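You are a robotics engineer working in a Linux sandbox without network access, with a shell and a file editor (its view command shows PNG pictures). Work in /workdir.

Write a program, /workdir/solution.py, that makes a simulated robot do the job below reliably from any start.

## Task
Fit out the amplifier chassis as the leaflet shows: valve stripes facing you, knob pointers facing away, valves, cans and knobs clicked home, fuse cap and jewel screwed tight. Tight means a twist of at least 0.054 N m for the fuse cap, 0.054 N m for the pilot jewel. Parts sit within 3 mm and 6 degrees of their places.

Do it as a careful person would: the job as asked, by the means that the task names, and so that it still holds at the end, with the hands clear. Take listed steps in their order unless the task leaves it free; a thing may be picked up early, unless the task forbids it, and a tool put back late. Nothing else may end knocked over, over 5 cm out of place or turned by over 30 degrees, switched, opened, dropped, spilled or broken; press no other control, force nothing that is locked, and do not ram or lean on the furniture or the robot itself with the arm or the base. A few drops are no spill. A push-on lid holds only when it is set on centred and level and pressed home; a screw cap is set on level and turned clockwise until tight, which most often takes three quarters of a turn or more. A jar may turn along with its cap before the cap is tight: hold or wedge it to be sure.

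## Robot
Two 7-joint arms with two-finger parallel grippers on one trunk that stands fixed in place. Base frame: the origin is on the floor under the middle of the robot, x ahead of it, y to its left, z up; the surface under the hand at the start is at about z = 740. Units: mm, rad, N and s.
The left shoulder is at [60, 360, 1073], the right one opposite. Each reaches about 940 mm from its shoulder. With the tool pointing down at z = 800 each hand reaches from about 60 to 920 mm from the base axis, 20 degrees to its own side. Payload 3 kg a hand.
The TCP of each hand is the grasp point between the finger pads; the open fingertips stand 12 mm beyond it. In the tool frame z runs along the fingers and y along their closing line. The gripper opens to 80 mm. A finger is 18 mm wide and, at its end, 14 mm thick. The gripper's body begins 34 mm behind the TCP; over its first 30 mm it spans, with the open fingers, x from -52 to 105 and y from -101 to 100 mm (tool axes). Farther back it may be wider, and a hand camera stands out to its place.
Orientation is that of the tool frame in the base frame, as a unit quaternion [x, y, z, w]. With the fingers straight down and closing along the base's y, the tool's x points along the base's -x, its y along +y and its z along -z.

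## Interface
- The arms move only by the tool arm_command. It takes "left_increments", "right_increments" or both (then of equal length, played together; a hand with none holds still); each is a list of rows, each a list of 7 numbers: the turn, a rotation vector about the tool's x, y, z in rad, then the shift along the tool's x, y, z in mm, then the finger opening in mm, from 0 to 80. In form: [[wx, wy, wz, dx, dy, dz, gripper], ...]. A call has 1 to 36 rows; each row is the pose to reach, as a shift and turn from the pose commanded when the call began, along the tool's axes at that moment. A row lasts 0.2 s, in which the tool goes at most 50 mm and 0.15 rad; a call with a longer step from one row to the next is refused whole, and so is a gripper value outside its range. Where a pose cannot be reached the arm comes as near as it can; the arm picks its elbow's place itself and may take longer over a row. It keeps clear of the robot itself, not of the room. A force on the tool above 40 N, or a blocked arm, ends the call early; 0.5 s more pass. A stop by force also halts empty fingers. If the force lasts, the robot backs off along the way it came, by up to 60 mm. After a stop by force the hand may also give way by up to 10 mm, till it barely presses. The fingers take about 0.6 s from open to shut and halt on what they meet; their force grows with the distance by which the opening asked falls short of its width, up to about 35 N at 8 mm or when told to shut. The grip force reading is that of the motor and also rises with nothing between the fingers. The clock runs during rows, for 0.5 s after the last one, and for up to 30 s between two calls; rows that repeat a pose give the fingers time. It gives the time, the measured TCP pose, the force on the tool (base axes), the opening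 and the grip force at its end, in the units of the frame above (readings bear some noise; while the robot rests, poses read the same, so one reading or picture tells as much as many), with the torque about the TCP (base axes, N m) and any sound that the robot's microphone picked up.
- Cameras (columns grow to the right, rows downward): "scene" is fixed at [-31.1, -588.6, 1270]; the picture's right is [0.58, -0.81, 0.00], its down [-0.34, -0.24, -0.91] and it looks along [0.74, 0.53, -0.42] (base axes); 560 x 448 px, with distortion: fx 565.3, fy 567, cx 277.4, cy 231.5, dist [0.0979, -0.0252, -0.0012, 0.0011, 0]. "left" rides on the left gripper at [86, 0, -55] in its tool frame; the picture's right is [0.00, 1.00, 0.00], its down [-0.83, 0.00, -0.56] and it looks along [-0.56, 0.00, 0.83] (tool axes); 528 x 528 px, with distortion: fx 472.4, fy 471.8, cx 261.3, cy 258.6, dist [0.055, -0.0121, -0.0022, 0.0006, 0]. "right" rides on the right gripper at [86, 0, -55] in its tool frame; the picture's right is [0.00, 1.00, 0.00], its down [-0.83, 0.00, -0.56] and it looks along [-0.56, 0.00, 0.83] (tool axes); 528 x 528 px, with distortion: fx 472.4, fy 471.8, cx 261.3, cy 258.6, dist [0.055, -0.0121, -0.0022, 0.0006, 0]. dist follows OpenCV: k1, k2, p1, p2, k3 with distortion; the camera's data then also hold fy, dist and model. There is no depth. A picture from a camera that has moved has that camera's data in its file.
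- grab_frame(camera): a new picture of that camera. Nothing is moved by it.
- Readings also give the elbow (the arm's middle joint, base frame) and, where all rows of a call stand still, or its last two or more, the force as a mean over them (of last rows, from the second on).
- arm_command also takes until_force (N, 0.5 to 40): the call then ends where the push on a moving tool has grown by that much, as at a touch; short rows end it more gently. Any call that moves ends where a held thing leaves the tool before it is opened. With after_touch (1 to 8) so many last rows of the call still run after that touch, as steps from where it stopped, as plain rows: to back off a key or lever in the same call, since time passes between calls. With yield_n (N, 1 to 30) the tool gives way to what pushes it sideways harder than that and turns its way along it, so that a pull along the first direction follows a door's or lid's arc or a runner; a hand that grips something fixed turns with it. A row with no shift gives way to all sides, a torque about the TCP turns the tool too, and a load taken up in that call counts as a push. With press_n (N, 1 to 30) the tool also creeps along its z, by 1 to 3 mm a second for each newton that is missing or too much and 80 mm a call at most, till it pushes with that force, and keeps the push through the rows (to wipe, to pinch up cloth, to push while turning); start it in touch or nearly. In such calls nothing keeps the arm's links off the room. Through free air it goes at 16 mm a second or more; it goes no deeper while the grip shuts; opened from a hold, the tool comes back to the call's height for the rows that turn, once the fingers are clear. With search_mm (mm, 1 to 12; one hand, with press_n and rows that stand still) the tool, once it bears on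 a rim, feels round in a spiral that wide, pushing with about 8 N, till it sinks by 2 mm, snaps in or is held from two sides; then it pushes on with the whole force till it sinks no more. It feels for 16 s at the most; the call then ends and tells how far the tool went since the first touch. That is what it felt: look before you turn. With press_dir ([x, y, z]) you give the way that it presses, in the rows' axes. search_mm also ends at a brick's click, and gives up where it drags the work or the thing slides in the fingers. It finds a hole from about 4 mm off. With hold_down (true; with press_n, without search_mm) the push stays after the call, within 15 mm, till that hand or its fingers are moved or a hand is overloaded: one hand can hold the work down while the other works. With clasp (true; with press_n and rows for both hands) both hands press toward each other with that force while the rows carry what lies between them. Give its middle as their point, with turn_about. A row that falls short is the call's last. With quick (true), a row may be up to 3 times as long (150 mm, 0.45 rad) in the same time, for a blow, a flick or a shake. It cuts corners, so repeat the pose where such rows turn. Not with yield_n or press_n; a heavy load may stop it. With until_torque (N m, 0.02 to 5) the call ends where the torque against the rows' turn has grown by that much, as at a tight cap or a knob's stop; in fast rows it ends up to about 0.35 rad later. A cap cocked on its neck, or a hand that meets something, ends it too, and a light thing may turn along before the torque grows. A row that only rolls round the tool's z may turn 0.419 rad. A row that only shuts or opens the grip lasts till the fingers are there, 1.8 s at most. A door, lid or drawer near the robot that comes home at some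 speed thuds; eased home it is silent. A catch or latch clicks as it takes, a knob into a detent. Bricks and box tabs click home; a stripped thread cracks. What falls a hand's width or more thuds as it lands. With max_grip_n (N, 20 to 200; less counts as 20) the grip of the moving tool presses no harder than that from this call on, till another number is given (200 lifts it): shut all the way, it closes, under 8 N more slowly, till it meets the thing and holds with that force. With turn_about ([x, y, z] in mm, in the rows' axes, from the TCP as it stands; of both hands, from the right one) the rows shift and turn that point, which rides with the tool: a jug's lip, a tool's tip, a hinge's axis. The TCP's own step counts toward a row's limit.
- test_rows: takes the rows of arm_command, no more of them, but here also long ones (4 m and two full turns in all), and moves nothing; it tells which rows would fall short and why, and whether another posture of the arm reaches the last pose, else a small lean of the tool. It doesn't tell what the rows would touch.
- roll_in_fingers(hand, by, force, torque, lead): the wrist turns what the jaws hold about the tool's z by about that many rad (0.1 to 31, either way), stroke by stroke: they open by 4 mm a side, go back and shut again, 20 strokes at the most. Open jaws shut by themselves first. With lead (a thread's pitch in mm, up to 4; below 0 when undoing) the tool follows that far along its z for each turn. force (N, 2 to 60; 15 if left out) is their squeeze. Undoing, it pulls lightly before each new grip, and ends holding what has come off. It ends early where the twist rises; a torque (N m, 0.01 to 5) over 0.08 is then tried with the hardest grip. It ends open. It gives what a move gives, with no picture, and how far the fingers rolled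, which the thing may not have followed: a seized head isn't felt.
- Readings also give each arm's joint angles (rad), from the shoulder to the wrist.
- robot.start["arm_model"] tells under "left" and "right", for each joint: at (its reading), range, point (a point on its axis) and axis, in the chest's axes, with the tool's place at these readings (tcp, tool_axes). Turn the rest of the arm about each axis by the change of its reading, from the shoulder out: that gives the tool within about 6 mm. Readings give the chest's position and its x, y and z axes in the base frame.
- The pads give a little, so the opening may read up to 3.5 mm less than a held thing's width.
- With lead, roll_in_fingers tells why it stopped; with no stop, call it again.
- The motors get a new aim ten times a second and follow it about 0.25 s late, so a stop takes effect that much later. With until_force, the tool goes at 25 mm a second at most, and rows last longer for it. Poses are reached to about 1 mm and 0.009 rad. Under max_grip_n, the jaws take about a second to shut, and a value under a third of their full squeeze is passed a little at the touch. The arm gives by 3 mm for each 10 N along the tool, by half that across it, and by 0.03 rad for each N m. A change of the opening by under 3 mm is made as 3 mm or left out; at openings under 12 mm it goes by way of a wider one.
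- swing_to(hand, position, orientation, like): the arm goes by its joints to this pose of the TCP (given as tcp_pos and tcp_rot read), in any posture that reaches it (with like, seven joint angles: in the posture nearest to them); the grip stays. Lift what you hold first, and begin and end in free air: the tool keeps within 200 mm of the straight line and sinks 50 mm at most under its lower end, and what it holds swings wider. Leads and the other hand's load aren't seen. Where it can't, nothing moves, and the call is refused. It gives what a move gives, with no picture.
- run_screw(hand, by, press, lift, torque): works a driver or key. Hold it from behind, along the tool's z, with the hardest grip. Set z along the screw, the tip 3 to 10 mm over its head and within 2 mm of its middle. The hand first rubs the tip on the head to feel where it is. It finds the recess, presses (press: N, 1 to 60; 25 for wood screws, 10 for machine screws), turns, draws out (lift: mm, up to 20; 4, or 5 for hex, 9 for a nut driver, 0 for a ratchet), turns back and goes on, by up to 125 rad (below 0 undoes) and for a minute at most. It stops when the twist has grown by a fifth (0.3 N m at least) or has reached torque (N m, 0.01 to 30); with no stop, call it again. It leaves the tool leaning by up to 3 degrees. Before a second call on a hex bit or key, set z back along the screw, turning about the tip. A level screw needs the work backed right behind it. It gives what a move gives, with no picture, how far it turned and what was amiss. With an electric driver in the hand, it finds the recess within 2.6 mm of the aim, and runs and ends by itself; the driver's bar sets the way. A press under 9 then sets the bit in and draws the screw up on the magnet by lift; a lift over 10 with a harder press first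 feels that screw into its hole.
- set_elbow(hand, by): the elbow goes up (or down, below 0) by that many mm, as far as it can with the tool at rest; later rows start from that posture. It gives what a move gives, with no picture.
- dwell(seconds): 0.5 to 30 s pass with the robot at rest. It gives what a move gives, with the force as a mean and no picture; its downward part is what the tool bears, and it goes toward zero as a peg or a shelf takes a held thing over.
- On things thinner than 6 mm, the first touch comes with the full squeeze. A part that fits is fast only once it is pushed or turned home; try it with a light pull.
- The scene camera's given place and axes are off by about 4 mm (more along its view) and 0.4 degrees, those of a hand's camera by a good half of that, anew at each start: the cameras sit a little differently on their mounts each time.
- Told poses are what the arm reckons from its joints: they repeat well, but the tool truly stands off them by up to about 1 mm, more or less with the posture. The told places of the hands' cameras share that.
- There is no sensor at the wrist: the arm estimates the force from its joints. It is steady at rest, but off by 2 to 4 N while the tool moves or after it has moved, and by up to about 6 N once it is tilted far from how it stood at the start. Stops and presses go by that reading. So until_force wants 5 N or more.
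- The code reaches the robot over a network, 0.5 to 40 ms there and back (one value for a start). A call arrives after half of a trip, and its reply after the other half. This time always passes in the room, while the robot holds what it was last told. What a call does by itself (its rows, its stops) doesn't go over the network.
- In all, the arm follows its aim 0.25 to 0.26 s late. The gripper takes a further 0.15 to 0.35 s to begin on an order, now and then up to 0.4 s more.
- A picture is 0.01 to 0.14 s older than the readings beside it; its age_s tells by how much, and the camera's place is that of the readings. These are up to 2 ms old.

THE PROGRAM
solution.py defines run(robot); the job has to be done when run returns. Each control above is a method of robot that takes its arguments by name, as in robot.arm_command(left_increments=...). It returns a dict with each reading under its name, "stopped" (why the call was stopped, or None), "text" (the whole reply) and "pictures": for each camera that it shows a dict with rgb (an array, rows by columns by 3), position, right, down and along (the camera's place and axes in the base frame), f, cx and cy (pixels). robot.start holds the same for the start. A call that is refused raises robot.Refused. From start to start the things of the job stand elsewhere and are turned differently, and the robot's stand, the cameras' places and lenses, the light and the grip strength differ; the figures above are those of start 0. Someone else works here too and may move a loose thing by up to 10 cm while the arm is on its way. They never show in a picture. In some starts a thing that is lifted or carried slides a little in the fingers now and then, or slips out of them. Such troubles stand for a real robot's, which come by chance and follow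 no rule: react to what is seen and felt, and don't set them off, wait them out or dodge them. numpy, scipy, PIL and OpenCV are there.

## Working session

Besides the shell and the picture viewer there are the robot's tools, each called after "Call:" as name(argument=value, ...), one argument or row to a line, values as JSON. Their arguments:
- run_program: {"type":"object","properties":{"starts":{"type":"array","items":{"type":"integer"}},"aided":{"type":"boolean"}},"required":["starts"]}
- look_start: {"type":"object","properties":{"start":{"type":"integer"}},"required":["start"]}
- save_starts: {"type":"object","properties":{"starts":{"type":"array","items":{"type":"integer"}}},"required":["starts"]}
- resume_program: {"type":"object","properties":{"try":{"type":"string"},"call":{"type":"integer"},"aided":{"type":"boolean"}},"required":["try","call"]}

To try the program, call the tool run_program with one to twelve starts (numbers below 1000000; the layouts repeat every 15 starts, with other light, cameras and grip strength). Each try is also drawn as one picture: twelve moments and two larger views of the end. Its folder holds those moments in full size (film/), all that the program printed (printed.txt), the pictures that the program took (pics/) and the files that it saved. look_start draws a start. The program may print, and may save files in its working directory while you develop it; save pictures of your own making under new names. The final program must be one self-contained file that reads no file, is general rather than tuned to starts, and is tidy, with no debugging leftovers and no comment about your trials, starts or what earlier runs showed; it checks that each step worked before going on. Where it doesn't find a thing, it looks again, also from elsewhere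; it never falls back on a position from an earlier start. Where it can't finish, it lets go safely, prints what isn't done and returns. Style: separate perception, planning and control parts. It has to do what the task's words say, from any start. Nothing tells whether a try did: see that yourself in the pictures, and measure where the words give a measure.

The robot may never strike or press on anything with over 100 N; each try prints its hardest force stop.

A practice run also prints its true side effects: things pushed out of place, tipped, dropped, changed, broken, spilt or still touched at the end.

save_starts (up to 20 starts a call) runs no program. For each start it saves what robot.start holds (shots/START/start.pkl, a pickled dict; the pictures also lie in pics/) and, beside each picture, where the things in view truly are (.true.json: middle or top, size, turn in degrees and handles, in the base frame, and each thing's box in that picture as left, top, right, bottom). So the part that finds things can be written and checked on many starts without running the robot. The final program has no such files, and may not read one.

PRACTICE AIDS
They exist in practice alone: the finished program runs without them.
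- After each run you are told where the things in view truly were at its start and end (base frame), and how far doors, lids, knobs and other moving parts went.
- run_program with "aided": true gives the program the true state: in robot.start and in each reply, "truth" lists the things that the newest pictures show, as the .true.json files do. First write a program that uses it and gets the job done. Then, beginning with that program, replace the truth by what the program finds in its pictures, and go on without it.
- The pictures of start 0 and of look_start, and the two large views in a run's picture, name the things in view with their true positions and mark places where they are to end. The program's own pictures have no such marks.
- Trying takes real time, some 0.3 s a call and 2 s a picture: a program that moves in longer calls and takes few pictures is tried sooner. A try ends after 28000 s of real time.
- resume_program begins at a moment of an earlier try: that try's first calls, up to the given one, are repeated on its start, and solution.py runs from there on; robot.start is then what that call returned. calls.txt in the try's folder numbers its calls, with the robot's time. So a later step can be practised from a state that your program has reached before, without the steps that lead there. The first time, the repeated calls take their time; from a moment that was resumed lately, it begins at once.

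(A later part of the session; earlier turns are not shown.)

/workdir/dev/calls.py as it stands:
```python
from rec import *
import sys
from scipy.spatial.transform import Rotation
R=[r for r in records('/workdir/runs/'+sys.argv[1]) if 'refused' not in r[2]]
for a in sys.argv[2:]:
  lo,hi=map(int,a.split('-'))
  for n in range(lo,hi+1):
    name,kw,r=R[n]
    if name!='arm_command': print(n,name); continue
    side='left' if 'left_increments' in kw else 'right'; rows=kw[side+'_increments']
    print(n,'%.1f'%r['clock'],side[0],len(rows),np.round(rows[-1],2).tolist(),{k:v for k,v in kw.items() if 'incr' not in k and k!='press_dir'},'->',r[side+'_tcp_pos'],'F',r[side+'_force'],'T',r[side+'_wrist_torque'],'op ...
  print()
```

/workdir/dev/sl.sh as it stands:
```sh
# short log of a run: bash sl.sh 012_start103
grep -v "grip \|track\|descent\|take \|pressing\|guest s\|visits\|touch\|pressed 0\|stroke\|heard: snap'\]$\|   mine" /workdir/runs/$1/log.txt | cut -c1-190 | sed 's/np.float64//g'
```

```bash
cd /workdir; cat runs/012_start107/log.txt | cut -c1-100; ls -la runs/012_start107 runs/012_start107/pics | head -30; tail -3 runs/012_start107/calls.txt; cat runs/012_start107/printed.txt; free -m; cat dev/state.py; cat dev/mock.py | head -150
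```

```text
[48 76] right chassis [600.4  74.8 804.7] mount [ 87.1  -2.2 -53.5]
[48 76] left chassis [600.   75.1 805.1] mount [ 86.4  -0.3 -53.1]
[48 76] loose [('screc', 149, -252), ('preav', 185, 260), ('rectv', -138, 341), ('screc', -17, -395)
[48 76] ===== power valve at (62, 84)
runs/012_start107:
total 348
drwxr-xr-x  4 agent agent   4096 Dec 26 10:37 .
drwxr-xr-x 59 agent agent   4096 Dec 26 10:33 ..
drwxr-xr-x  2 agent agent   4096 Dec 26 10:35 .link
-rw-r--r--  1 agent agent    533 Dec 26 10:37 log.txt
drwxr-xr-x  2 agent agent   4096 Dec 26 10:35 pics
-rw-r--r--  1 agent agent      0 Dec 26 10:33 printed.txt
-rw-r--r--  1 agent agent 206452 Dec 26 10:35 rec.pkl
-rw-r--r--  1 agent agent 126617 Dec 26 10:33 solution.py

runs/012_start107/pics:
total 9448
drwxr-xr-x 2 agent agent   4096 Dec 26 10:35 .
drwxr-xr-x 4 agent agent   4096 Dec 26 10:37 ..
-rw-r--r-- 1 agent agent    271 Jan  1  1970 000_left.json
-rw-r--r-- 1 agent agent 359611 Jan  1  1970 000_left.png
-rw-r--r-- 1 agent agent    274 Jan  1  1970 000_right.json
-rw-r--r-- 1 agent agent 364560 Jan  1  1970 000_right.png
-rw-r--r-- 1 agent agent    274 Jan  1  1970 000_scene.json
-rw-r--r-- 1 agent agent 361971 Jan  1  1970 000_scene.png
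-rw-r--r-- 1 agent agent    269 Jan  1  1970 003_right.json
-rw-r--r-- 1 agent agent 382493 Jan  1  1970 003_right.png
-rw-r--r-- 1 agent agent    269 Jan  1  1970 006_right.json
-rw-r--r-- 1 agent agent 380761 Jan  1  1970 006_right.png
-rw-r--r-- 1 agent agent    274 Jan  1  1970 008_right.json
-rw-r--r-- 1 agent agent 413190 Jan  1  1970 008_right.png
-rw-r--r-- 1 agent agent    276 Jan  1  1970 011_right.json
-rw-r--r-- 1 agent agent 413121 Jan  1  1970 011_right.png
-rw-r--r-- 1 agent agent    269 Jan  1  1970 013_right.json
               total        used        free      shared  buff/cache   available
Mem:            3984         340        3688          13         159        3644
Swap:              0           0           0
from rv import *
import types
def state(run,n):
    """arms and scene as at the last view at or before call n"""
    R=records('/workdir/runs/'+run); r=types.SimpleNamespace(start=R[0][2]); b=Bench(r); S=run_shots(run); k=0; last=None
    for name,kw,d in R[1:]:
        if 'refused' in d: continue
        k+=1
        if name=='arm_command':
            last=d
            for a in b.arms:
                if a.side+'_increments' in kw: a.jaws=kw[a.side+'_increments'][-1][6]
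        if k==n: break
    s=S[max(m for m in S if m<=n)]
    for a in b.arms:
        own=S[max(m for m in S if m<=max(n,60) and S[m].side==a.side)]
        a.reading=last; a.reckon_from(inverse(own.base)); a.mount=own.mount; a.mat_tone=own.mat_tone
        for side,name,grip,pose in s.held:
            if side==a.side: a.part=Part(KN[name],a.pose@grip,grip,True)
    b.scene=Scene(); b.scene.loose=[Part(KN[k],p) for k,p in s.loose]; b.scene.fitted={SEATS[i]:Part(SEATS[i].kind,SEATS[i].pose) for i in s.fitted}
    return b
def oname(s):
    if isinstance(s,Footprint): return 'clut%d'%(s.top-TABLE_LEVEL)
    for n,l in (('table',[TABLE]),('mat',[MAT]),('leaf',[LEAFLET]),('chas',CHASSIS),('ring',STANDS),('fit',FITTINGS),('beyond',Scene.BEYOND)):
        if any(s is x for x in l): return n
    return 'solid%s'%origin(s.pose).round().tolist()
"""Kinematic mock: python3 mock.py LAYOUT SEED [slip probability] ; log in tmp/mock_L_S.txt"""
import sys,types,time,pickle,traceback,builtins
import numpy as np
import lib; from lib import *; from rec import records
KN={k.name:k for k in KINDS}
st,seed=int(sys.argv[1]),int(sys.argv[2]); SLIP=float(sys.argv[3]) if len(sys.argv)>3 else 0.0
rng=np.random.default_rng(seed); logf=open(f'/workdir/tmp/mock_{st}_{seed}.txt','w')
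np.set_printoptions(precision=1,suppress=True,linewidth=200)
class Refused(Exception): pass
class Thing:
    def __init__(s,kind,pose): s.kind,s.pose,s.by,s.seat,s.turned=kind,pose,{},None,0.0
    middle=property(lambda s:apply(s.pose,s.kind.middle))
    def solids(s): return [b.at(s.pose) for b in s.kind.body]
class Robot:
    Refused=Refused
    def __init__(s):
        s.start=records(f'/workdir/runs/008_start{st}')[0][2]; s.C=pickle.load(open(f'/workdir/tmp/set{st}.pkl','rb'))['left']['C']
        s.things=[Thing(KN[n],p@turn(Z,rng.uniform(0,360))) for n,p,*_ in pickle.load(open(f'/workdir/tmp/det{st}.pkl','rb'))]
        s.clutter=pickle.load(open(f'/workdir/tmp/clut{st}.pkl','rb')); s.clock=0; s.n=0; s.pics=0; s.events=[]; s.arm={}; s.cpu=time.process_time(); s.cputot=0
        for side in ('left','right'):
            a=Arm(s,side); a.reckon_from(s.C); a.chain.low[:6]-=Chain.MARGIN[:6]-0.02; a.chain.high[:6]+=Chain.MARGIN[:6]-0.02; a.chain.low[3]=0.3; s.arm[side]=types.SimpleNamespace(chain=a.chain,pose=a.pose,joints=a.joints,opening=80.0,side=side,twist=0.0,force=0.0)
    def tick(s): c=time.process_time()-s.cpu; s.clock+=min(c,30); s.cputot+=c
    def note(s,*a): s.events.append(a[0]); log('   !!',*a)
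    def held(s,a): return next((t for t in s.things if a.side in t.by),None)
    def reply(s,stopped=None,text=''):
        r=dict(stopped=stopped,text=text,clock=s.clock,pictures={}); s.n+=1
        for side,a in s.arm.items():
            T=s.C@a.pose; r.update({side+'_tcp_pos':origin(T),side+'_tcp_rot':Rotation.from_matrix(T[:3,:3]).as_quat(),side+'_joint angles':a.joints,side+'_opening':a.opening,side+'_force':[0,0,a.force],side+'_wrist_torque':[0,0,a.twist]})
        s.cpu=time.process_time(); return r
    def grab_frame(s,camera):
        s.tick(); s.pics+=1; p=dict(s.start['pictures'][camera]); p['rgb']=np.full((528,528,3),100,np.uint8); r=s.reply(); r['pictures']={camera:p}; return r
    def seat_at(s,t):
        for seat in SEATS:
            if seat.kind is t.kind and length((origin(t.pose)-origin(seat.pose))[:2])<6 and axis(t.pose)[2]>0.98 and origin(t.pose)[2]-origin(seat.pose)[2]<seat.entry+2: return seat
    def sink(s,t):
        "how far the held thing is below where it would touch"
        seat=s.seat_at(t)
        if seat:
            h=origin(t.pose)[2]-origin(seat.pose)[2]
            if t.seat: return -h
            ok=length((origin(t.pose)-origin(seat.pose))[:2])<seat.play*1.3
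            return ({CLICKED:7,DROPPED:0,SCREWED:3-min(t.turned,720)/240}[seat.fastening] if ok else seat.entry)-h
        P=t.kind.lowest_line(t.pose); return (ground_level(P)-P[:,2]).max()
    def place(s,a,pose):
        t=s.held(a)
        if t is not None and len(t.by)==1:
            new=pose@t.by[a.side]
            if s.seat_at(t): t.turned+=-wrap(heading(new)-heading(t.pose))
            t.pose=new
        a.pose=pose
    def bump(s,a):
        o=s.arm['left' if a.side=='right' else 'right']; t=s.held(a)
        solids=FIXTURES+s.clutter.footprints+[b for u in s.things if u is not t for b in u.solids()]+hand_solids(o.pose,o.opening)+link_solids(o.chain,o.joints)
        c=clearance(a.pose[None],hand_points(a.opening),solids,1)[0]
        if c<-1.5: s.why=[(i-len(solids),q.bounds.mean(0)) for i,q in enumerate(solids) if clearance(a.pose[None],hand_points(a.opening),[q],1)[0]<-1.5]
        if t is not None and not s.seat_at(t) and len(t.by)==1 and origin(t.pose)[2]>30 and origin(a.pose)[2]>60:
            c=min(c,clearance(t.pose[None],t.kind.points,solids[:-14],1)[0])
        return c
    def jaws(s,a,o):
        t=s.held(a)
        if t is not None:
            if o>t.kind.width:
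                del t.by[a.side]; a.opening=o; a.twist=0
                if not t.by: s.rest(t)
            return
        if o<a.opening-1:
            for t in s.things:
                g=inverse(a.pose)@t.pose; sp=apply(g,np.linspace(0,1,60)[:,None]*Z*t.kind.length)
                d=np.hypot(np.maximum(abs(sp[:,0])-9,0),np.maximum(abs(sp[:,2]-3)-9,0)); i=d.argmin()
                if d[i]<1 and abs(sp[i,1])<a.opening/2 and o<t.kind.width:
                    station=held_at(g); off=abs(apply(g,station)[1])
                    if off>4: s.note('offcentre grasp',t.kind.name,off)
                    if not t.by and not s.seat_at(t):
                        g=frame_along(axis(g)*[1,0,1],g[:3,0],apply(g,station)*[1,0,1])@shift(*-station)
                        ab=shift(z=3); g=ab@turn(Y,rng.normal(0,1.5))@inverse(ab)@g
                    t.by[a.side]=g; a.opening=t.kind.width-1; return
        a.opening=o
    def rest(s,t):
        seat=s.seat_at(t)
        if seat:
            if seat.fastening==DROPPED or (seat.fastening==SCREWED and t.turned>=720): t.seat=seat
            if t.seat: t.pose=seat.pose@turn(Z,heading(inverse(seat.pose)@t.pose))
            return
        if s.sink(t)<-6: s.note('drop',t.kind.name,s.sink(t))
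        ring=[h for h in holder_poses(t.kind) if length(origin(h)-origin(t.pose))<8]
        if axis(t.pose)[2]>(0.88 if t.kind.family=='small' else 0.96) and (ring or t.kind.family in('small','can')):
            t.pose=frame_along(Z,t.pose[:3,0],origin(ring[0]) if ring else origin(t.pose))
            if ring: return
        else:
            ax=unit(axis(t.pose)*[1,1,0]+1e-3*X); t.pose=frame_along(ax,t.pose[:3,0],t.middle)@shift(*-t.kind.middle)
        t.pose=set_on_ground(t.kind,t.pose)
    def arm_command(s,until_force=None,press_n=None,press_dir=None,search_mm=None,max_grip_n=None,**kw):
        s.tick(); (k,rows),=kw.items(); a=s.arm[k.split('_')[0]]; rows=np.array(rows,float)
        assert 1<=len(rows)<=36 and np.isfinite(rows).all()
        poses=a.pose@frame(rotation(rows[:,:3]),rows[:,3:6]); d,ang=gap(np.r_[[a.pose],poses[:-1]],poses)
        if d.max()>50 or np.radians(ang.max())>0.15 or rows[:,6].max()>80: s.note('refused',d.max(),ang.max()); raise Refused('step')
        s.clock+=0.5+(np.maximum(d/25,0.2).sum() if until_force else 0.2*len(rows)); text=''; stopped=None; a.force=0
        if abs(rows[0,6]-a.opening)>2 and d.max()<0.1: s.clock+=0.7
        s.jaws(a,rows[0,6]); t=s.held(a)
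        if t is not None and d.sum()>50 and len(t.by)==1 and not s.seat_at(t) and rng.random()<SLIP:
            if rng.random()<0.3:
                del t.by[a.side]; t.pose=t.pose@turn(X,rng.normal(0,40)); s.note('SLIP OUT',t.kind.name,t.middle); s.rest(t); a.opening=0; return s.reply('left the hand')
            ab=shift(z=3); t.by[a.side]=shift(rng.normal(0,2),0,rng.uniform(0,5))@ab@turn(Y,rng.normal(0,6))@inverse(ab)@t.by[a.side]; s.note('slide',t.kind.name)
        dragged=None
        if t is None and a.opening<1: dragged=min(s.things,key=lambda u:min(b.distance(apply(a.pose,Z*12)[None])[0] for b in u.solids()))
        if dragged is not None and min(b.distance(apply(a.pose,Z*12)[None])[0] for b in dragged.solids())>30: dragged=None
        worst=9
        for pose in poses:
            j,ok=a.chain.solve(pose[None],a.joints,8,False)
            if not -3.66<j[0,6]<2.09: s.note('J7',a.side,j[0].round(2).tolist()); break
            if not ok[0]:
                got=a.chain.forward(j)[0][0]
                if gap(got,pose)[0]>12 or gap(got,pose)[1]>6: s.note('out of reach',a.side,np.round(gap(got,pose)),np.round(j[0],2).tolist()); break
            before=a.pose; a.joints=j[0]; s.place(a,pose)
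            if dragged is not None:
                if press_n:
                    ab=frame_along(Z,axis(dragged.pose),dragged.middle)[:3,:3]; m=(origin(pose)-origin(before))@ab*[0.9,0.5,0]
                    dragged.pose=set_on_ground(dragged.kind,shift(*ab@m)@dragged.pose)
                elif until_force and min(b.distance(apply(a.pose,Z*12)[None])[0] for b in dragged.solids())<0.5: stopped='touch'; break
                continue
            if t is not None and len(t.by)==1 and origin(pose)[2]<origin(before)[2]-0.01 and s.sink(t)>0 and not press_n and not t.turned>1:
                if not until_force and s.sink(t)>2: s.note('ram',t.kind.name,s.sink(t))
                if until_force: s.place(a,shift(z=s.sink(t))@a.pose); stopped='touch'; break
            worst=min(worst,s.bump(a))
        if worst<-1.5: s.note('collision',a.side,'%.1f'%worst,origin(a.pose),getattr(s,'why',0)); s.why=0
        if t is not None and s.seat_at(t):
            seat=s.seat_at(t)
            if press_n and press_n>20 and seat.fastening==CLICKED and not t.seat and abs(wrap(heading(t.pose)-heading(seat.pose)))<(5 if t.kind.family=='valve' else 999):
                s.place(a,shift(z=origin(seat.pose)[2]-origin(t.pose)[2])@a.pose); t.seat=seat; text='heard: snap'
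            if seat.fastening==SCREWED: a.twist=0.2*(t.turned>725)
        elif t is not None: t.seat=None; t.turned=0
        return s.reply(stopped,text)
R=Robot()
def log(*a,**k): builtins.print('[%d %.0f]'%(R.n,R.clock),*a,file=logf,flush=True)
def nearest(kind,pose): return min((t for t in R.things if t.kind is kind),key=lambda t:length(t.middle-apply(pose,kind.middle)))
def seen(t,like,mm=0.25,deg=0.3):
    c=shift(*t.kind.middle); p=t.pose@c@nudge(np.r_[rng.normal(0,mm,3),rng.normal(0,deg,3)*(not stands(t.pose))])@inverse(c)
    return frame_along(axis(p),like[:3,0],origin(p))
def m_fit(kind,tool,grip,view,reach=6.0):
    t=nearest(kind,tool@grip)
    if length(t.middle-apply(tool@grip,kind.middle))>reach+8: return grip,0.05
    return inverse(tool)@seen(t,tool@grip),0.5
def m_track(kind,pose,view,others=()):
    t=nearest(kind,pose)
    return (seen(t,pose),0.5) if length(t.middle-apply(pose,kind.middle))<6 else (pose,0.05)
def marker(real,kinds):
    def f(pose,view):
        _,_,ex=real(pose,view); t=min((t for t in R.things if t.kind in kinds),key=lambda t:length(origin(t.pose)-origin(pose)))
        az=heading(inverse(pose)@t.pose)
        return (az+rng.normal(0,0.5),0.8,ex) if ex[int(round(az))%360] else (None,0.0,ex)tail: cannot open 'runs/012_start107/calls.txt' for reading: No such file or directory
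```

```bash
cd /workdir; for s in 103 104 106 108; do echo "=== $s"; bash dev/sl.sh 012_start$s | uniq -c -f2 | grep -n "" | awk -F: '{a[NR]=$0} END{for(i=1;i<=NR;i++) print a[i]}' | grep -v SEATED | cut -c1-200 | head -60 | tail -42; done
```

```text
=== 103
1:      1 [48 76] right chassis [499.5 -24.7 805.3] mount [ 87.    1.  -55.3]
2:      1 [48 76] left chassis [499.2 -24.9 805.9] mount [ 87.5  -1.7 -57.9]
3:      1 [48 76] loose [('screc', 83, -274), ('powev', 177, 282), ('screc', 153, -373), ('preav', 91, 274), ('rectv', -155, 150), ('preav', 50, 387), ('powev', 116, 353), ('powev', -183, 408), ('fuse
4:      1 [48 76] ===== power valve at (62, 84)
5:      1 [52 104] PICK ('left', 's52 p-90 r-0', (46.8), 'cost 3.0 effort 1.2')
6:      2 [100 228] meet: the right arm has no way to go
8:      1 [161 340] ===== power valve at (62, 28)
9:      1 [162 357]    >> arm_command ['right hand out of reach, approached as far as the arm can: row 36 (row 36: the arm would meet the other arm; short by 8.0 mm and 0.087 rad)']
10:      1 [162 357] travel short right [104.  31.] [0.81, 0.7, 0.6, 1.61, -1.06, 0.86, -2.39]
11:      1 [162 357] detour right
12:      1 [163 359]    >> arm_command ['right hand out of reach, approached as far as the arm can: row 1 (row 1: the arm would meet the other arm; short by 18.0 mm and 0.087 rad)']
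13:      1 [163 359] travel short right [819. 117.] [0.8, 0.67, 0.59, 1.64, -1.06, 0.85, -2.34]
14:      1 [164 360]    >> arm_command ['right hand out of reach, approached as far as the arm can: row 1 (row 1: the arm would meet the other arm; short by 27.0 mm and 0.122 rad)']
15:      1 [164 360] travel short right [820. 117.] [0.8, 0.67, 0.6, 1.64, -1.06, 0.85, -2.34]
16:      1 [165 361]    >> arm_command ['right hand out of reach, approached as far as the arm can: row 1 (row 1: the arm would meet the other arm; short by 27.0 mm and 0.122 rad)']
17:      1 [165 361] travel short right [820. 117.] [0.8, 0.67, 0.6, 1.64, -1.06, 0.85, -2.34]
18:      1 [167 364] PICK ('right', 's59 p-105 r-34', (46.8), 'cost 2.7 effort 1.1')
20:      1 [209 449] ===== power valve at (62, -28)
21:      1 [213 467] PICK ('left', 's59 p90 r87', (41.8), 'cost 6.0 effort 1.1')
22:      1 [253 552] pressed 2.5 to -2.0 ['heard: snap'] [-1.9 -0.5  9. ]
24:      1 [256 556] ===== power valve at (62, -84)
25:      1 [261 570] PICK ('left', 's94 p-90 r-115', (46.8), 'cost 7.2 effort 2.1')
26:      1 [272 599] detour left
28:      1 [313 680] ===== rectifier valve at (-10, -56)
29:      1 [317 695] PICK ('right', 's38 p75 r180', (46.8), 'cost 3.6 effort 1.8')
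30:      1 [347 756] rectifier valve at (-10, -56): the right arm has no way to go
31:     30 [348 758] meet: the right arm has no way to go
32:      1 [348 758] rectifier valve at (-10, -56): the hands cannot meet at the rectifier valve
33:     30 [349 789] meet: the right arm has no way to go
34:      1 [349 789] rectifier valve at (-10, -56): the hands cannot meet at the rectifier valve
35:     30 [350 819] meet: the right arm has no way to go
36:      1 [350 819] rectifier valve at (-10, -56): the hands cannot meet at the rectifier valve
37:     30 [351 849] meet: the right arm has no way to go
38:      1 [351 849] rectifier valve at (-10, -56): the hands cannot meet at the rectifier valve
39:     29 [351 849] rectifier valve at (-10, -56): the right arm has no way to go
40:      1 [351 849] GAVE UP rectifier valve at (-10, -56)
41:      2 [351 849] the right arm has no way to go
42:      1 [351 849] Not done: rectifier valve at (-10, -56), preamp valve at (-10, 140), preamp valve at (-10, 60), screening can at (-10, 140), screening can at (-10, 60), mains fuse at (-10, -150),
43:      1 [351 849] real 2102 cpu 265
=== 104
11:      1 [114 267] meet: the right arm has no way to go
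13:      1 [144 314] ===== power valve at (62, -28)
14:      1 [149 339] PICK ('right', 's45 p90 r-180', (46.8), 'cost 2.9 effort 1.1')
16:      1 [188 426] ===== power valve at (62, -84)
17:      1 [192 453] PICK ('left', 's52 p75 r-180', (46.8), 'cost 3.7 effort 1.5')
19:      1 [281 630] ===== rectifier valve at (-10, -56)
20:      1 [285 654] PICK ('left', 's24 p90 r-180', (46.8), 'cost 2.7 effort 1.1')
22:      1 [326 735] ===== preamp valve at (-10, 140)
23:      1 [331 768] PICK ('left', 's31 p90 r-180', (45.64), 'cost 2.6 effort 1.1')
24:      3 [343 794] meet: the right arm has no way to go
26:      1 [376 862] ===== preamp valve at (-10, 60)
27:      1 [381 880] PICK ('left', 's52 p0 r-45', (45.64), 'cost 1.8 effort 0.4')
28:      1 [403 928] preamp valve at (-10, 60): the left arm has no way to go
29:      3 [415 945] preamp valve at (-10, 60): the right arm has no way to go
30:      9 [416 957] meet: the right arm has no way to go
31:      1 [427 992] preamp valve at (-10, 60): the left arm has no way to go
32:      3 [438 1008] preamp valve at (-10, 60): the right arm has no way to go
33:      9 [439 1012] meet: the right arm has no way to go
34:      1 [449 1035] preamp valve at (-10, 60): the left arm has no way to go
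35:      3 [459 1048] preamp valve at (-10, 60): the right arm has no way to go
36:      9 [460 1053] meet: the right arm has no way to go
37:      1 [470 1075] preamp valve at (-10, 60): the left arm has no way to go
38:      3 [480 1088] preamp valve at (-10, 60): the right arm has no way to go
39:      9 [481 1092] meet: the right arm has no way to go
40:      1 [492 1116] preamp valve at (-10, 60): the left arm has no way to go
41:      3 [504 1132] preamp valve at (-10, 60): the right arm has no way to go
42:      9 [505 1138] meet: the right arm has no way to go
43:      1 [515 1162] preamp valve at (-10, 60): the left arm has no way to go
44:      3 [527 1177] preamp valve at (-10, 60): the right arm has no way to go
45:      9 [528 1182] meet: the right arm has no way to go
46:      1 [537 1206] preamp valve at (-10, 60): the left arm has no way to go
47:      3 [548 1219] preamp valve at (-10, 60): the right arm has no way to go
48:      9 [549 1225] meet: the right arm has no way to go
49:      1 [560 1250] preamp valve at (-10, 60): the left arm has no way to go
50:      3 [572 1266] preamp valve at (-10, 60): the right arm has no way to go
51:      9 [573 1274] meet: the right arm has no way to go
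52:      1 [584 1300] preamp valve at (-10, 60): the left arm has no way to go
53:      2 [596 1317] preamp valve at (-10, 60): the right arm has no way to go
54:      1 [596 1317] GAVE UP preamp valve at (-10, 60)
55:      2 [596 1317] the right arm has no way to go
56:      1 [596 1317] Not done: preamp valve at (-10, 60), screening can at (-10, 140), screening can at (-10, 60), mains fuse at (-10, -150), pilot jewel at (-72, -150), fuse cap at (-10, -150), poin
57:      1 [596 1317] real 3074 cpu 313
=== 106
14:      1 [145 311] detour right
16:      1 [200 406] ===== power valve at (62, -84)
17:      1 [204 420] PICK ('right', 's31 p90 r170', (37.8), 'cost 5.3 effort 1.1')
18:      1 [216 455] meet: the left arm has no way to go
20:      1 [248 503] ===== rectifier valve at (-10, -56)
21:      1 [252 514] PICK ('left', 's73 p-90 r-112', (41.8), 'cost 8.2 effort 2.1')
23:      1 [298 603] ===== preamp valve at (-10, 140)
24:      1 [302 635] PICK ('left', 's38 p-120 r-0', (45.64), 'cost 3.6 effort 1.1')
26:      1 [428 846] ===== preamp valve at (-10, 60)
27:      1 [433 867] PICK ('left', 's52 p0 r-45', (45.64), 'cost 1.9 effort 0.4')
28:      3 [469 934] preamp valve at (-10, 60): the right arm has no way to go
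29:      2 [470 949] meet: the right arm has no way to go
30:      1 [470 949] detour right
31:      7 [470 949] meet: the right arm has no way to go
32:      3 [493 1002] preamp valve at (-10, 60): the right arm has no way to go
33:      1 [494 1008] detour right
34:      9 [494 1008] meet: the right arm has no way to go
35:      3 [519 1051] preamp valve at (-10, 60): the right arm has no way to go
36:      1 [520 1055] meet: the right arm has no way to go
37:      1 [520 1055] detour right
38:      8 [520 1055] meet: the right arm has no way to go
39:      3 [544 1098] preamp valve at (-10, 60): the right arm has no way to go
40:      1 [545 1102] meet: the right arm has no way to go
41:      1 [545 1102] detour right
42:      8 [545 1102] meet: the right arm has no way to go
43:      3 [568 1148] preamp valve at (-10, 60): the right arm has no way to go
44:      1 [569 1153] detour right
45:      9 [569 1153] meet: the right arm has no way to go
46:      3 [593 1200] preamp valve at (-10, 60): the right arm has no way to go
47:      1 [594 1205] detour right
48:      9 [594 1205] meet: the right arm has no way to go
49:      3 [619 1250] preamp valve at (-10, 60): the right arm has no way to go
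50:      1 [620 1254] detour right
51:      9 [620 1254] meet: the right arm has no way to go
52:      3 [644 1309] preamp valve at (-10, 60): the right arm has no way to go
53:      1 [645 1319] detour right
54:      9 [645 1319] meet: the right arm has no way to go
55:      2 [670 1372] preamp valve at (-10, 60): the right arm has no way to go
56:      1 [670 1372] GAVE UP preamp valve at (-10, 60)
57:      2 [670 1372] the right arm has no way to go
58:      1 [670 1372] Not done: preamp valve at (-10, 60), screening can at (-10, 140), screening can at (-10, 60), mains fuse at (-10, -150), pilot jewel at (-72, -150), fuse cap at (-10, -150), poin
59:      1 [670 1372] real 3215 cpu 289
=== 108
9:      1 [97 207] travel short right [45. 66.] [0.77, 1.25, 0.95, 0.97, -1.23, 1.6, -1.46]
10:      1 [97 207] detour right
11:      1 [100 219] PICK ('left', 's24 p75 r179', (46.8), 'cost 2.8 effort 1.1')
12:      1 [143 313] pressed 2.5 to -3.2 ['heard: snap'] [-4.6  1.5 13.1]
14:      1 [146 318] ===== power valve at (62, -28)
15:      1 [151 335] PICK ('left', 's87 p90 r-180', (46.8), 'cost 3.9 effort 2.1')
17:      1 [205 447] ===== power valve at (62, -84)
18:      1 [209 461] PICK ('left', 's87 p0 r45', (46.8), 'cost 1.7 effort 0.4')
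20:      1 [231 505] ===== rectifier valve at (-10, -56)
21:      1 [235 516] PICK ('left', 's73 p-90 r-112', (46.8), 'cost 7.2 effort 2.1')
23:      1 [288 619] ===== preamp valve at (-10, 140)
24:      1 [292 633] PICK ('left', 's18 p-105 r-0', (45.64), 'cost 2.6 effort 1.1')
25:      1 [334 722] pressed 2.5 to -0.3 ['heard: snap'] [-3.8 -2.4 13.8]
27:      1 [337 726] ===== preamp valve at (-10, 60)
28:      1 [342 740] PICK ('left', 's67 p-75 r4', (45.64), 'cost 6.5 effort 2.1')
29:      1 [403 867] pressed 2.5 to -1.3 ['heard: snap'] [ 4.6 -0.2  2.9]
31:      1 [406 870] ===== screening can at (-10, 140)
32:      1 [409 882]    >> arm_command ['left hand out of reach, approached as far as the arm can: row 11 (row 11: the arm would meet the other arm; short by 9.0 mm and 0.122 rad)']
33:      1 [409 882] travel short left [9. 7.] [0.98, 0.88, 0.5, 1.63, -1.21, 1.68, -0.3]
34:      1 [409 882] detour left
35:      1 [412 893] PICK ('left', 's24 p75 r180', (55.1), 'cost 2.7 effort 1.1')
36:      3 [435 946] screening can at (-10, 140): the left arm has no way to go
37:      3 [436 952] meet: the left arm has no way to go
38:      3 [461 990] screening can at (-10, 140): the left arm has no way to go
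39:      3 [462 994] meet: the left arm has no way to go
40:      3 [487 1032] screening can at (-10, 140): the left arm has no way to go
41:      3 [488 1036] meet: the left arm has no way to go
42:      3 [513 1074] screening can at (-10, 140): the left arm has no way to go
43:      3 [514 1080] meet: the left arm has no way to go
44:      3 [539 1123] screening can at (-10, 140): the left arm has no way to go
45:      3 [540 1128] meet: the left arm has no way to go
46:      3 [565 1168] screening can at (-10, 140): the left arm has no way to go
47:      3 [566 1172] meet: the left arm has no way to go
48:      3 [589 1209] screening can at (-10, 140): the left arm has no way to go
49:      3 [590 1214] meet: the left arm has no way to go
50:      3 [612 1252] screening can at (-10, 140): the left arm has no way to go
51:      3 [613 1258] meet: the left arm has no way to go
52:      3 [638 1300] screening can at (-10, 140): the left arm has no way to go
53:      1 [638 1300] GAVE UP screening can at (-10, 140)
54:      2 [638 1300] the left arm has no way to go
55:      1 [638 1300] Not done: screening can at (-10, 140), screening can at (-10, 60), mains fuse at (-10, -150), pilot jewel at (-72, -150), fuse cap at (-10, -150), pointer knob at (-72, 155), poi
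56:      1 [638 1300] real 3189 cpu 212
```

```bash
cd /workdir/dev; cat rv.py | head -40; grep -n "^\[34[0-8] " ../runs/012_start103/log.txt | uniq -f2 | head -20 | cut -c1-200; python3 calls.py 012_start103 336-348
```

```text
from ds import *
import json,functools
class Shot:
    def __init__(s,d,meta,pic,truth): s.__dict__.update(meta); s.dir=d; s.pic=pic; s.truth=truth or []
    def view(s):
        p=dict(s.pic); p['rgb']=cv2.imread(s.file)[:,:,::-1].copy()
        hands=[f.at(s.tool) for f in fingers(s.opening)]+hand_solids(*s.other)
        return View(p,s.tool,s.mount,hands,CHASSIS,s.mat_tone)
    def true(s,name,near):
        T=[t for t in s.truth if t['name']==name]
        if not T: return None
        t=dict(min(T,key=lambda t:length(apply(s.base,np.array(t['centre'],float))-near))); t['c']=apply(s.base,np.array(t['centre'],float))
        C=[c for c in s.truth if c['name']=='amplifier chassis']
        if C: t['cc']=apply(turn(Z,heading(s.base)),np.array(t['centre'])-C[0]['centre'])+[-2,0,6]
        return t
@functools.cache
def run_shots(d):
    d=d if d.startswith('/') else '/workdir/runs/'+d; out={}; last=None
    files=[f for f in sorted(glob.glob(d+'/pics/*.png'),key=lambda f:int(os.path.basename(f).split('_')[0])) if not os.path.basename(f).startswith('000_')]
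    for name,kw,r in records(d):
        if name=='grab_frame': last=r
        if name=='view': out[r['n']]=Shot(d,r,last['pictures'][r['side']],last.get('truth')); out[r['n']].file=files[len(out)-1]; assert r['side'] in out[r['n']].file
    return out
def draw(v,kind,pose,size=528,col=(0,255,0),mark=True):
    im=(255*(np.clip(v.rgb,0,255)/255)**0.75).astype(np.uint8).copy()
    if pose is not None:
        P=apply(pose,contour(kind,apply(inverse(pose),v.eye))[0])
        for u in v.project(P)[v.shows(P)]: cv2.circle(im,(int(u[0]+.5),int(u[1]+.5)),1,col,-1)
        if mark:
            u=v.project(apply(pose,np.array([17,0,12.]) if kind.family=='valve' else np.array([13,0,18.]))); cv2.circle(im,(int(u[0]),int(u[1])),4,(255,0,255),1)
    return cv2.resize(im,(size,size),interpolation=cv2.INTER_AREA)
def label(im,t): cv2.putText(im,str(t),(4,14),0,0.45,(255,255,0),1); return im
if __name__=='__main__':
    import sys
    size=int(sys.argv[1]); cols=int(sys.argv[2]); ims=[]
    for a in sys.argv[3:]:
        if 'start' in a: S=run_shots(a); continue
        s=S[int(a)]; v=s.view(); k=p=None
        if s.held: k=KN[s.held[0][1]]; p=s.held[0][3]@s.held[0][2]
        ims.append(label(draw(v,k,p,size),f'{a} {s.side}'))
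178:[344 752] take left rectifier valve opening 31.0
179:[347 756] rectifier valve at (-10, -56): the right arm has no way to go
180:[347 756] visits ['s71 p0 r0', 's71 p0 r-12', 's71 p0 r12']
181:[348 758] meet: the right arm has no way to go
211:[348 758] rectifier valve at (-10, -56): the hands cannot meet at the rectifier valve
212:[348 758] visits ['s71 p0 r0', 's71 p0 r-12', 's71 p0 r12']
336 740.2 r 20 [-0.42, -0.19, 2.27, -12.99, -4.49, -4.35, 0.0] {} -> [395.0, -18.5, 913.7] F [-0.8, -5.0, 0.7] T [0.16, -0.01, -0.43] op 31.7  
337 743.8 l 14 [1.04, 0.03, -0.04, -3.22, -523.91, 108.38, 44.8] {} -> [383.2, 36.6, 942.1] F [-0.1, 1.2, -0.7] T [-0.16, 0.21, -0.11] op 45.1  
338 grab_frame
339 grab_frame
340 745.9 l 1 [-0.01, -0.02, -0.01, -1.22, -2.51, 7.98, 44.8] {} -> [384.5, 28.0, 939.4] F [-0.2, 1.3, -1.1] T [-0.07, 0.15, -0.12] op 45.1  
341 746.9 l 1 [-0.0, -0.0, 0.0, 0.02, -0.38, -0.79, 44.8] {} -> [384.1, 28.0, 940.8] F [0.5, 0.7, -1.1] T [-0.1, 0.15, -0.22] op 45.1  
342 747.8 l 1 [0.0, 0.0, -0.01, -0.43, 0.8, -0.05, 44.8] {} -> [385.6, 29.4, 939.8] F [0.7, 0.1, -0.9] T [-0.13, 0.17, -0.24] op 45.1  
343 750.4 l 9 [-0.01, 0.01, 0.01, 1.37, -0.45, 40.59, 44.8] {'until_force': 10} -> [384.3, -5.9, 919.4] F [0.2, 0.9, -1.3] T [-0.23, 0.17, -0.2] op 45.1  
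344 752.2 l 1 [0.0, 0.0, 0.0, 0.0, 0.0, 0.0, 0.0] {'max_grip_n': 200} -> [384.3, -5.8, 919.3] F [0.2, 1.4, -1.2] T [-0.23, 0.27, -0.2] op 31.0  
345 753.5 r 1 [0.0, 0.0, 0.0, 0.0, 0.0, 0.0, 44.8] {} -> [394.8, -18.9, 913.8] F [-0.8, -4.2, 1.6] T [0.09, 0.07, -0.4] op 44.7  
346 755.2 r 5 [0.0, 0.0, 0.0, -0.0, 0.0, -50.0, 44.8] {} -> [393.9, -62.0, 938.4] F [-0.9, -3.5, 0.4] T [0.06, 0.21, -0.34] op 44.7  
347 756.1 l 1 [0.0, 0.0, 0.0, 0.0, 0.0, 0.0, 0.0] {} -> [384.3, -5.9, 919.4] F [-0.1, 0.9, -1.3] T [-0.23, 0.11, -0.17] op 31.0  
348 757.9 r 1 [0.0, 0.0, 0.0, 0.0, 0.0, 0.0, 44.8] {} -> [394.0, -61.8, 938.4] F [-0.9, -3.5, 0.6] T [0.06, 0.21, -0.33] op 44.7  
```

```bash
cd /workdir/dev; cat src/38_scene.py src/30_view.py; tail -30 mock.py
```

```text
# =============================================================================
# Perception: what is known of the bench
# =============================================================================

@dataclass(eq=False)
class Part:
    """A part at a pose or, while it is held, at a grip (its pose in the tool frame)."""
    kind: Kind
    pose: np.ndarray
    grip: np.ndarray = None
    marked: bool = False        # whether its mark has been seen; if not, +x is where it most likely is
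    unseen: np.ndarray = field(default_factory=lambda: np.ones(len(AZIMUTHS), bool))

    def solids(self, pose=None):
        return [solid.at(self.pose if pose is None else pose) for solid in self.kind.body]

    @property
    def middle(self):
        return apply(self.pose, self.kind.middle)

    def roll(self, degrees):
        self.pose = self.pose @ turn(Z, degrees)
        self.grip = None if self.grip is None else self.grip @ turn(Z, degrees)
        self.unseen = np.roll(self.unseen, -int(round(degrees)))

    def read_mark(self, views):
        """Turns the part's frame to its mark if the views show it, and tells whether they do."""
        if self.kind not in MARKED:
            return False
        found = [(find_pointer if self.kind is KNOB else find_stripe)(self.pose, view) for view in views]
        azimuth, squarely, _ = max(found, key=lambda f: f[1])
        examined = np.any([f[2] for f in found], 0)
        if azimuth is not None:
            self.marked, self.unseen = True, abs(wrap(AZIMUTHS - azimuth)) < 20
            self.roll(azimuth)
            return True
        self.unseen &= ~examined
        if not self.unseen.any():
            self.marked, self.unseen = False, ~examined
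        if not self.marked and self.unseen.any() and not self.unseen.all():
            depth = ndimage.distance_transform_edt(np.tile(self.unseen, 3))[len(AZIMUTHS):-len(AZIMUTHS)]
            self.roll(AZIMUTHS[depth.argmax()])
        return False


class Scene:
    """The loose parts, the fitted ones and the clutter."""

    BEYOND = [Solid.box((362, -1500, -110), (600, 1500, 400))] + [
        Solid.box((TABLE_EDGE, side * 600, -110), (600, side * 1500, 20)) for side in (-1, 1)]

    def __init__(self):
        self.loose, self.fitted, self.clutter = [], {}, Clutter()

    def installed(self):
        return [solid for part in self.fitted.values() for solid in part.solids()]

    def obstacles(self, *without):
        loose = [solid for part in self.loose if part not in without for solid in part.solids()]
        return FIXTURES + self.BEYOND + self.clutter.footprints + self.installed() + loose

    def around(self, seat):
        """The obstacles to a hand at a seat: all but what the part goes on to."""
        return [solid for solid in self.obstacles() if length(solid.bounds.mean(0)[:2] - origin(seat.pose)[:2]) > 1]

    def outstanding(self, kind):
        return sum(seat.kind is kind and seat not in self.fitted for seat in SEATS)

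    def missing(self):
        """How many parts are neither fitted nor known to lie somewhere."""
        return len(SEATS) - len(self.fitted) - len(self.loose)

    def update(self, views, survey=False):
        """Takes in what the views show: finds anew the parts that they cover and keeps the rest."""
        def covered(part):
            spine = apply(part.pose, np.linspace(0.1, 0.9, 5)[:, None] * Z * part.kind.length) + Z * part.kind.width / 3
            return survey or max(view.shows(spine).mean() for view in views) > 0.9

        expected = [part for part in self.loose if covered(part)]
        kept = [part for part in self.loose if part not in expected]
        colours = [Colours(view) for view in views]
        for colour in colours:
            colour.explain([solid for part in kept for solid in part.solids()] + self.installed())
        counts = {kind: self.outstanding(kind) for kind in KINDS}
        sightings = find_parts(colours, counts, expected, survey)
        fresh = [Part(sighting.kind, sighting.pose) for sighting in sightings]
        fresh = [part for part in fresh if covered(part) and all(overlap(part, other) < 11 for other in kept)]
        for kind in KINDS:
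            surplus = sum(part.kind is kind for part in fresh + kept) - counts[kind]
            for _ in range(surplus):
                newcomers = [p for p in fresh if p.kind is kind]
                kept.remove(min((p for p in kept if p.kind is kind), key=lambda p: min(length(p.middle - n.middle) for n in newcomers)))
        self.loose = kept + fresh
        self.clutter.update(colours, self.loose)
        return fresh

# =============================================================================
# Perception: pictures and the chassis
# =============================================================================

def lookup(image, pixels):
    """Bilinear samples of an image at pixels (any shape by 2)."""
    flat = np.nan_to_num(pixels.reshape(-1, 2)).astype(np.float32)
    padded = np.pad(flat, ((0, -len(flat) % 512 + 512), (0, 0))).reshape(-1, 512, 2)
    values = cv2.remap(image, padded, None, cv2.INTER_LINEAR, borderMode=cv2.BORDER_REPLICATE)
    return values.reshape((-1,) + image.shape[2:])[:len(flat)].reshape(pixels.shape[:-1] + image.shape[2:])


def blur(image, sigma):
    return cv2.GaussianBlur(image, (0, 0), sigma)


class View:
    """A picture, the pose of the hand that took it, and the solids that may hide things in it."""

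    def __init__(self, picture, tool, mount, hands=(), fixed=(), mat_tone=None):
        self.rgb = picture["rgb"].astype(np.float32)
        self.grey = np.log(self.rgb.mean(2) + 8)
        self.focal = np.array([picture["f"], picture["fy"]], float)
        self.centre = np.array([picture["cx"], picture["cy"]], float)
        self.lens = np.array(picture["dist"], float)
        self.tool, self.mount, self.hands, self.fixed = tool, mount, list(hands), list(fixed)
        self.smoothed, self.mat_tone = {}, mat_tone

    def smooth(self, sigma):
        sigma = round(sigma * 2) / 2
        if sigma not in self.smoothed:
            self.smoothed[sigma] = blur(self.rgb, sigma)
        return self.smoothed[sigma]

    @property
    def pose(self):
        return self.tool @ self.mount

    @property
    def eye(self):
        return origin(self.pose)

    def project(self, points, pose=None):
        pose = self.pose if pose is None else pose
        local = (points - origin(pose)) @ pose[:3, :3]
        x, y = np.clip(np.moveaxis(local[..., :2] / np.maximum(local[..., 2:], 1e-3), -1, 0), -1, 1)
        k1, k2, p1, p2, k3 = self.lens
        r2 = x * x + y * y
        radial = 1 + r2 * (k1 + r2 * (k2 + r2 * k3))
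        bent = [x * radial + 2 * p1 * x * y + p2 * (r2 + 2 * x * x), y * radial + p1 * (r2 + 2 * y * y) + 2 * p2 * x * y]
        return np.stack(bent, -1) * self.focal + self.centre

    def shows(self, points, others=()):
        """Which points lie inside the picture and behind none of the solids."""
        pixels = self.project(points)
        shown = np.all((pixels > 3) & (pixels < np.array(self.grey.shape[::-1]) - 4), -1)
        for solid in [*self.hands, *self.fixed, *others]:
            shown &= ~solid.blocks(self.eye, points)
        return shown

    def covered_by(self, solids, grow=0):
        """A mask of the pixels on which the solids lie."""
        mask = np.zeros(self.grey.shape, np.uint8)
        for solid in solids:
            points = solid.surface(max(solid.half.max() / 10, 4))
            points = points[(points - self.eye) @ axis(self.pose) > 15]
            if len(points) > 2:
                cv2.fillConvexPoly(mask, cv2.convexHull(np.round(self.project(points)).astype(np.int32)), 1)
        return cv2.dilate(mask, np.ones((2 * grow + 1,) * 2)) > 0

    @cached_property
    def tones(self):
        """For each pixel: log brightness, red against green, and green against blue."""
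        red, green, blue = np.moveaxis(np.log(self.smooth(1.0) + 4), 2, 0)
        return np.stack([(red + green + blue) / 3, red - green, green - blue], 2)

    def plan_view(self, image, pose, half, step):
        """The image as it lies on a square of a pose's xy plane: rows along x, columns along y."""
        ticks = np.arange(-half, half + step / 2, step)
        points = apply(pose, np.stack(grid(ticks, ticks, [0]), -1)).reshape(len(ticks), len(ticks), 3)
        return lookup(image, self.project(points)), ticks, points


def circle(radius, degrees):
    angles = np.radians(degrees)
    return radius * np.stack([np.cos(angles), np.sin(angles), 0 * angles], -1)


@dataclass
class Landmark:
    """A ring of dots on the chassis: the pin holes of a socket or the dial round a shaft."""
    centre: np.ndarray
    dots: np.ndarray
    dot_radius: float
    sign: int

    def response(self, patch, step):
        """How well the ring fits round each pixel of a plan view of the grey image."""
        size = self.dot_radius / step
        spots = self.sign * (blur(patch, 0.6 * size) - blur(patch, 1.4 * size))
        each = np.sort([ndimage.shift(spots, -dot[:2] / step, order=1) for dot in self.dots], 0)
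        return each.mean(0), each[1]


PIN_HOLES = circle(8.75, np.arange(22.5, 360, 45))
DIAL_DOTS = circle(15.0, np.arange(-135, 136, 33.75))
LANDMARKS = ([Landmark(np.array([x, y, SOCKET_TOP]), PIN_HOLES, 1.6, -1) for x, y in SOCKETS]
             + [Landmark(np.array([x, y, DECK_PRINT]), DIAL_DOTS, 1.0, 1) for x, y in SHAFTS])


def find_chassis(view, around):
    """The rough pose of the chassis from the pattern of its sockets, or None."""
    step, socket = 1.0, LANDMARKS[0]
    plane = shift(around[0], around[1], TABLE_HEIGHT - TABLE_LEVEL + SOCKET_TOP)
    patch, ticks, points = view.plan_view(view.grey, plane, 300, step)
    holes = blur(patch, 7 / step) - blur(patch, 2.5 / step)
    pins = blur(patch, 1.4 * socket.dot_radius / step) - blur(patch, 0.6 * socket.dot_radius / step)
    ring = np.mean([ndimage.shift(pins, dot[:2] / step, order=1) for dot in circle(8.75, np.arange(0, 360, 15))], 0)
    likely = np.clip(np.minimum(holes / 0.25, ring / 0.025), 0, 1) * view.shows(points)
    likely = blur(cv2.dilate(likely.astype(np.float32), np.ones((5, 5))), 1.0)
    best_score, best = 0, None
    for yaw in np.arange(-24, 24.1, 1.0):
        spots = apply(turn(Z, yaw), np.c_[SOCKETS, np.zeros(len(SOCKETS))])
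        score = sum(np.roll(likely, -np.round(spot[:2] / step).astype(int), (0, 1)) for spot in spots)
        if score.max() > best_score:
            row, column = np.unravel_index(score.argmax(), score.shape)
            best_score, best = score.max(), plane @ shift(ticks[row], ticks[column], -SOCKET_TOP) @ turn(Z, yaw)
    return best if best_score > 4.2 else None


def sight_landmarks(view, chassis, search, others=()):
    """Landmarks seen within some mm of where they are expected: chassis points and their pixels."""
    step, found = 0.33, []
    for mark in LANDMARKS:
        place = chassis @ shift(*mark.centre)
        if view.shows(apply(place, mark.dots * 1.15), others).sum() < len(mark.dots):
            continue
        patch, ticks, _ = view.plan_view(view.grey, place, length(mark.dots[0]) + search + 4, step)
        mean, weakest = mark.response(patch, step)
        inside = np.maximum.outer(abs(ticks), abs(ticks)) <= search
        peak = np.array(np.unravel_index(np.argmax(np.where(inside, mean + weakest, -np.inf)), mean.shape))
        peak += np.array(np.unravel_index(mean[peak[0] - 1:peak[0] + 2, peak[1] - 1:peak[1] + 2].argmax(), (3, 3))) - 1
        if weakest[tuple(peak)] < max(0.02, 0.35 * mean[tuple(peak)]):
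            continue
        lines = (mean[peak[0] - 1:peak[0] + 2, peak[1]], mean[peak[0], peak[1] - 1:peak[1] + 2])
        fine = [np.clip((a - c) / (2 * min(a - 2 * b + c, -1e-9)), -1, 1) for a, b, c in lines]
        found.append(np.r_[mark.centre, view.project(apply(place, np.r_[ticks[peak] + np.array(fine) * step, 0]))])
    found = np.reshape(found, (-1, 5))
    return found[:, :3], found[:, 3:]


def calibrate(views, chassis):
    """The camera's true place on the hand, and the chassis as this arm reckons it."""
    sightings = [(view, *sight_landmarks(view, chassis, 7)) for view in views]
    sightings = [s for s in sightings if len(s[1]) >= 4]
    if len(sightings) < 3:
        return None

    def unpack(x):
        return CAMERA @ nudge(x[:6]), chassis @ nudge([*x[6:9], 0, 0, x[9]])

    def misfit(x):
        mount, placed = unpack(x)
        errors = [view.project(apply(placed, points), view.tool @ mount) - pixels for view, points, pixels in sightings]
        return np.r_[np.concatenate(errors).ravel(), x[:3] / 2.5, x[3:6] / 0.25]

    fit = least_squares(misfit, np.zeros(10), loss="soft_l1")
    return unpack(fit.x) if np.median(abs(fit.fun)) < 1.0 else None
    for t in R.things:
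        if not t.by and not t.seat and any(c.view.shows((t.middle+Z*t.kind.width/3)[None])[0] for c in colours) or thorough and not t.by and not t.seat:
            out.append(Sighting(t.kind,seen(t,turn(Z,77)@turn(Y,13)),1,1,1))
    return out
class MColours:
    def __init__(s,v): s.view=v
    def explain(s,x): pass
def m_clutter(self,c,p): self.footprints=R.clutter.footprints
def GRIP(grip):
    g=inverse(grip); a=-axis(g); pitch=angle_between(a,Z)
    return 's%.0f p%.0f r%.0f'%(apply(g,Z*3)[2],pitch*np.sign(-g[2,0]+1e-6),np.degrees(np.arctan2(-g[0,1],g[1,1]))%360-180)
Clutter.update=m_clutter
vars(lib).update(print=log,fit_in_hand=m_fit,track=m_track,find_stripe=marker(find_stripe,MARKED[:3]),find_pointer=marker(find_pointer,[KNOB]),find_parts=m_find,Colours=MColours,
  colour_score=lambda k,p,c:(np.array([0.3]),0),find_chassis=lambda v,a:R.C,calibrate=lambda v,c:(CAMERA,np.eye(4)),measure_mat_tone=lambda v:np.zeros(3),
  GRIP=GRIP,TRUTH=lambda *a:0,SHOW=lambda *a:0,GIVE_UP=lambda j,s:R.note('GAVE UP',s),OVERTIME=lambda:R.clock>3500,SKIP=lambda s:False)
import os
if os.environ.get('KEEP'):
    keep=min(R.things,key=lambda t:length(t.middle[:2]-eval(os.environ['KEEP']))); open_seat=[q for q in SEATS if q.kind is keep.kind][-1]; done=[q for q in SEATS if q is not open_seat]
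    done=done[:SEATS.index(open_seat)]
    R.things=[keep]+[Thing(q.kind,q.pose) for q in done]
    for t,q in zip(R.things[1:],done): t.seat=q
    _i=Scene.__init__
    def init(self): _i(self); self.fitted={q:Part(q.kind,q.pose) for q in done}
    Scene.__init__=init; lib.SKIP=lambda q:q is not open_seat
exec(os.environ.get('EXEC',''))
try: run(R)
except Exception: log(traceback.format_exc()); print(traceback.format_exc()[-900:])
from collections import Counter
good=sum(t.seat is not None and (t.kind not in MARKED or abs(wrap(heading(t.pose)-heading(t.seat.pose)))<5) for t in R.things)
print(st,seed,'seated %d/%d'%(good,len(R.things)),'sim %.0f cpu %.0f calls %d pics %d'%(R.clock,R.cputot,R.n,R.pics),dict(Counter(R.events)),flush=True)
```

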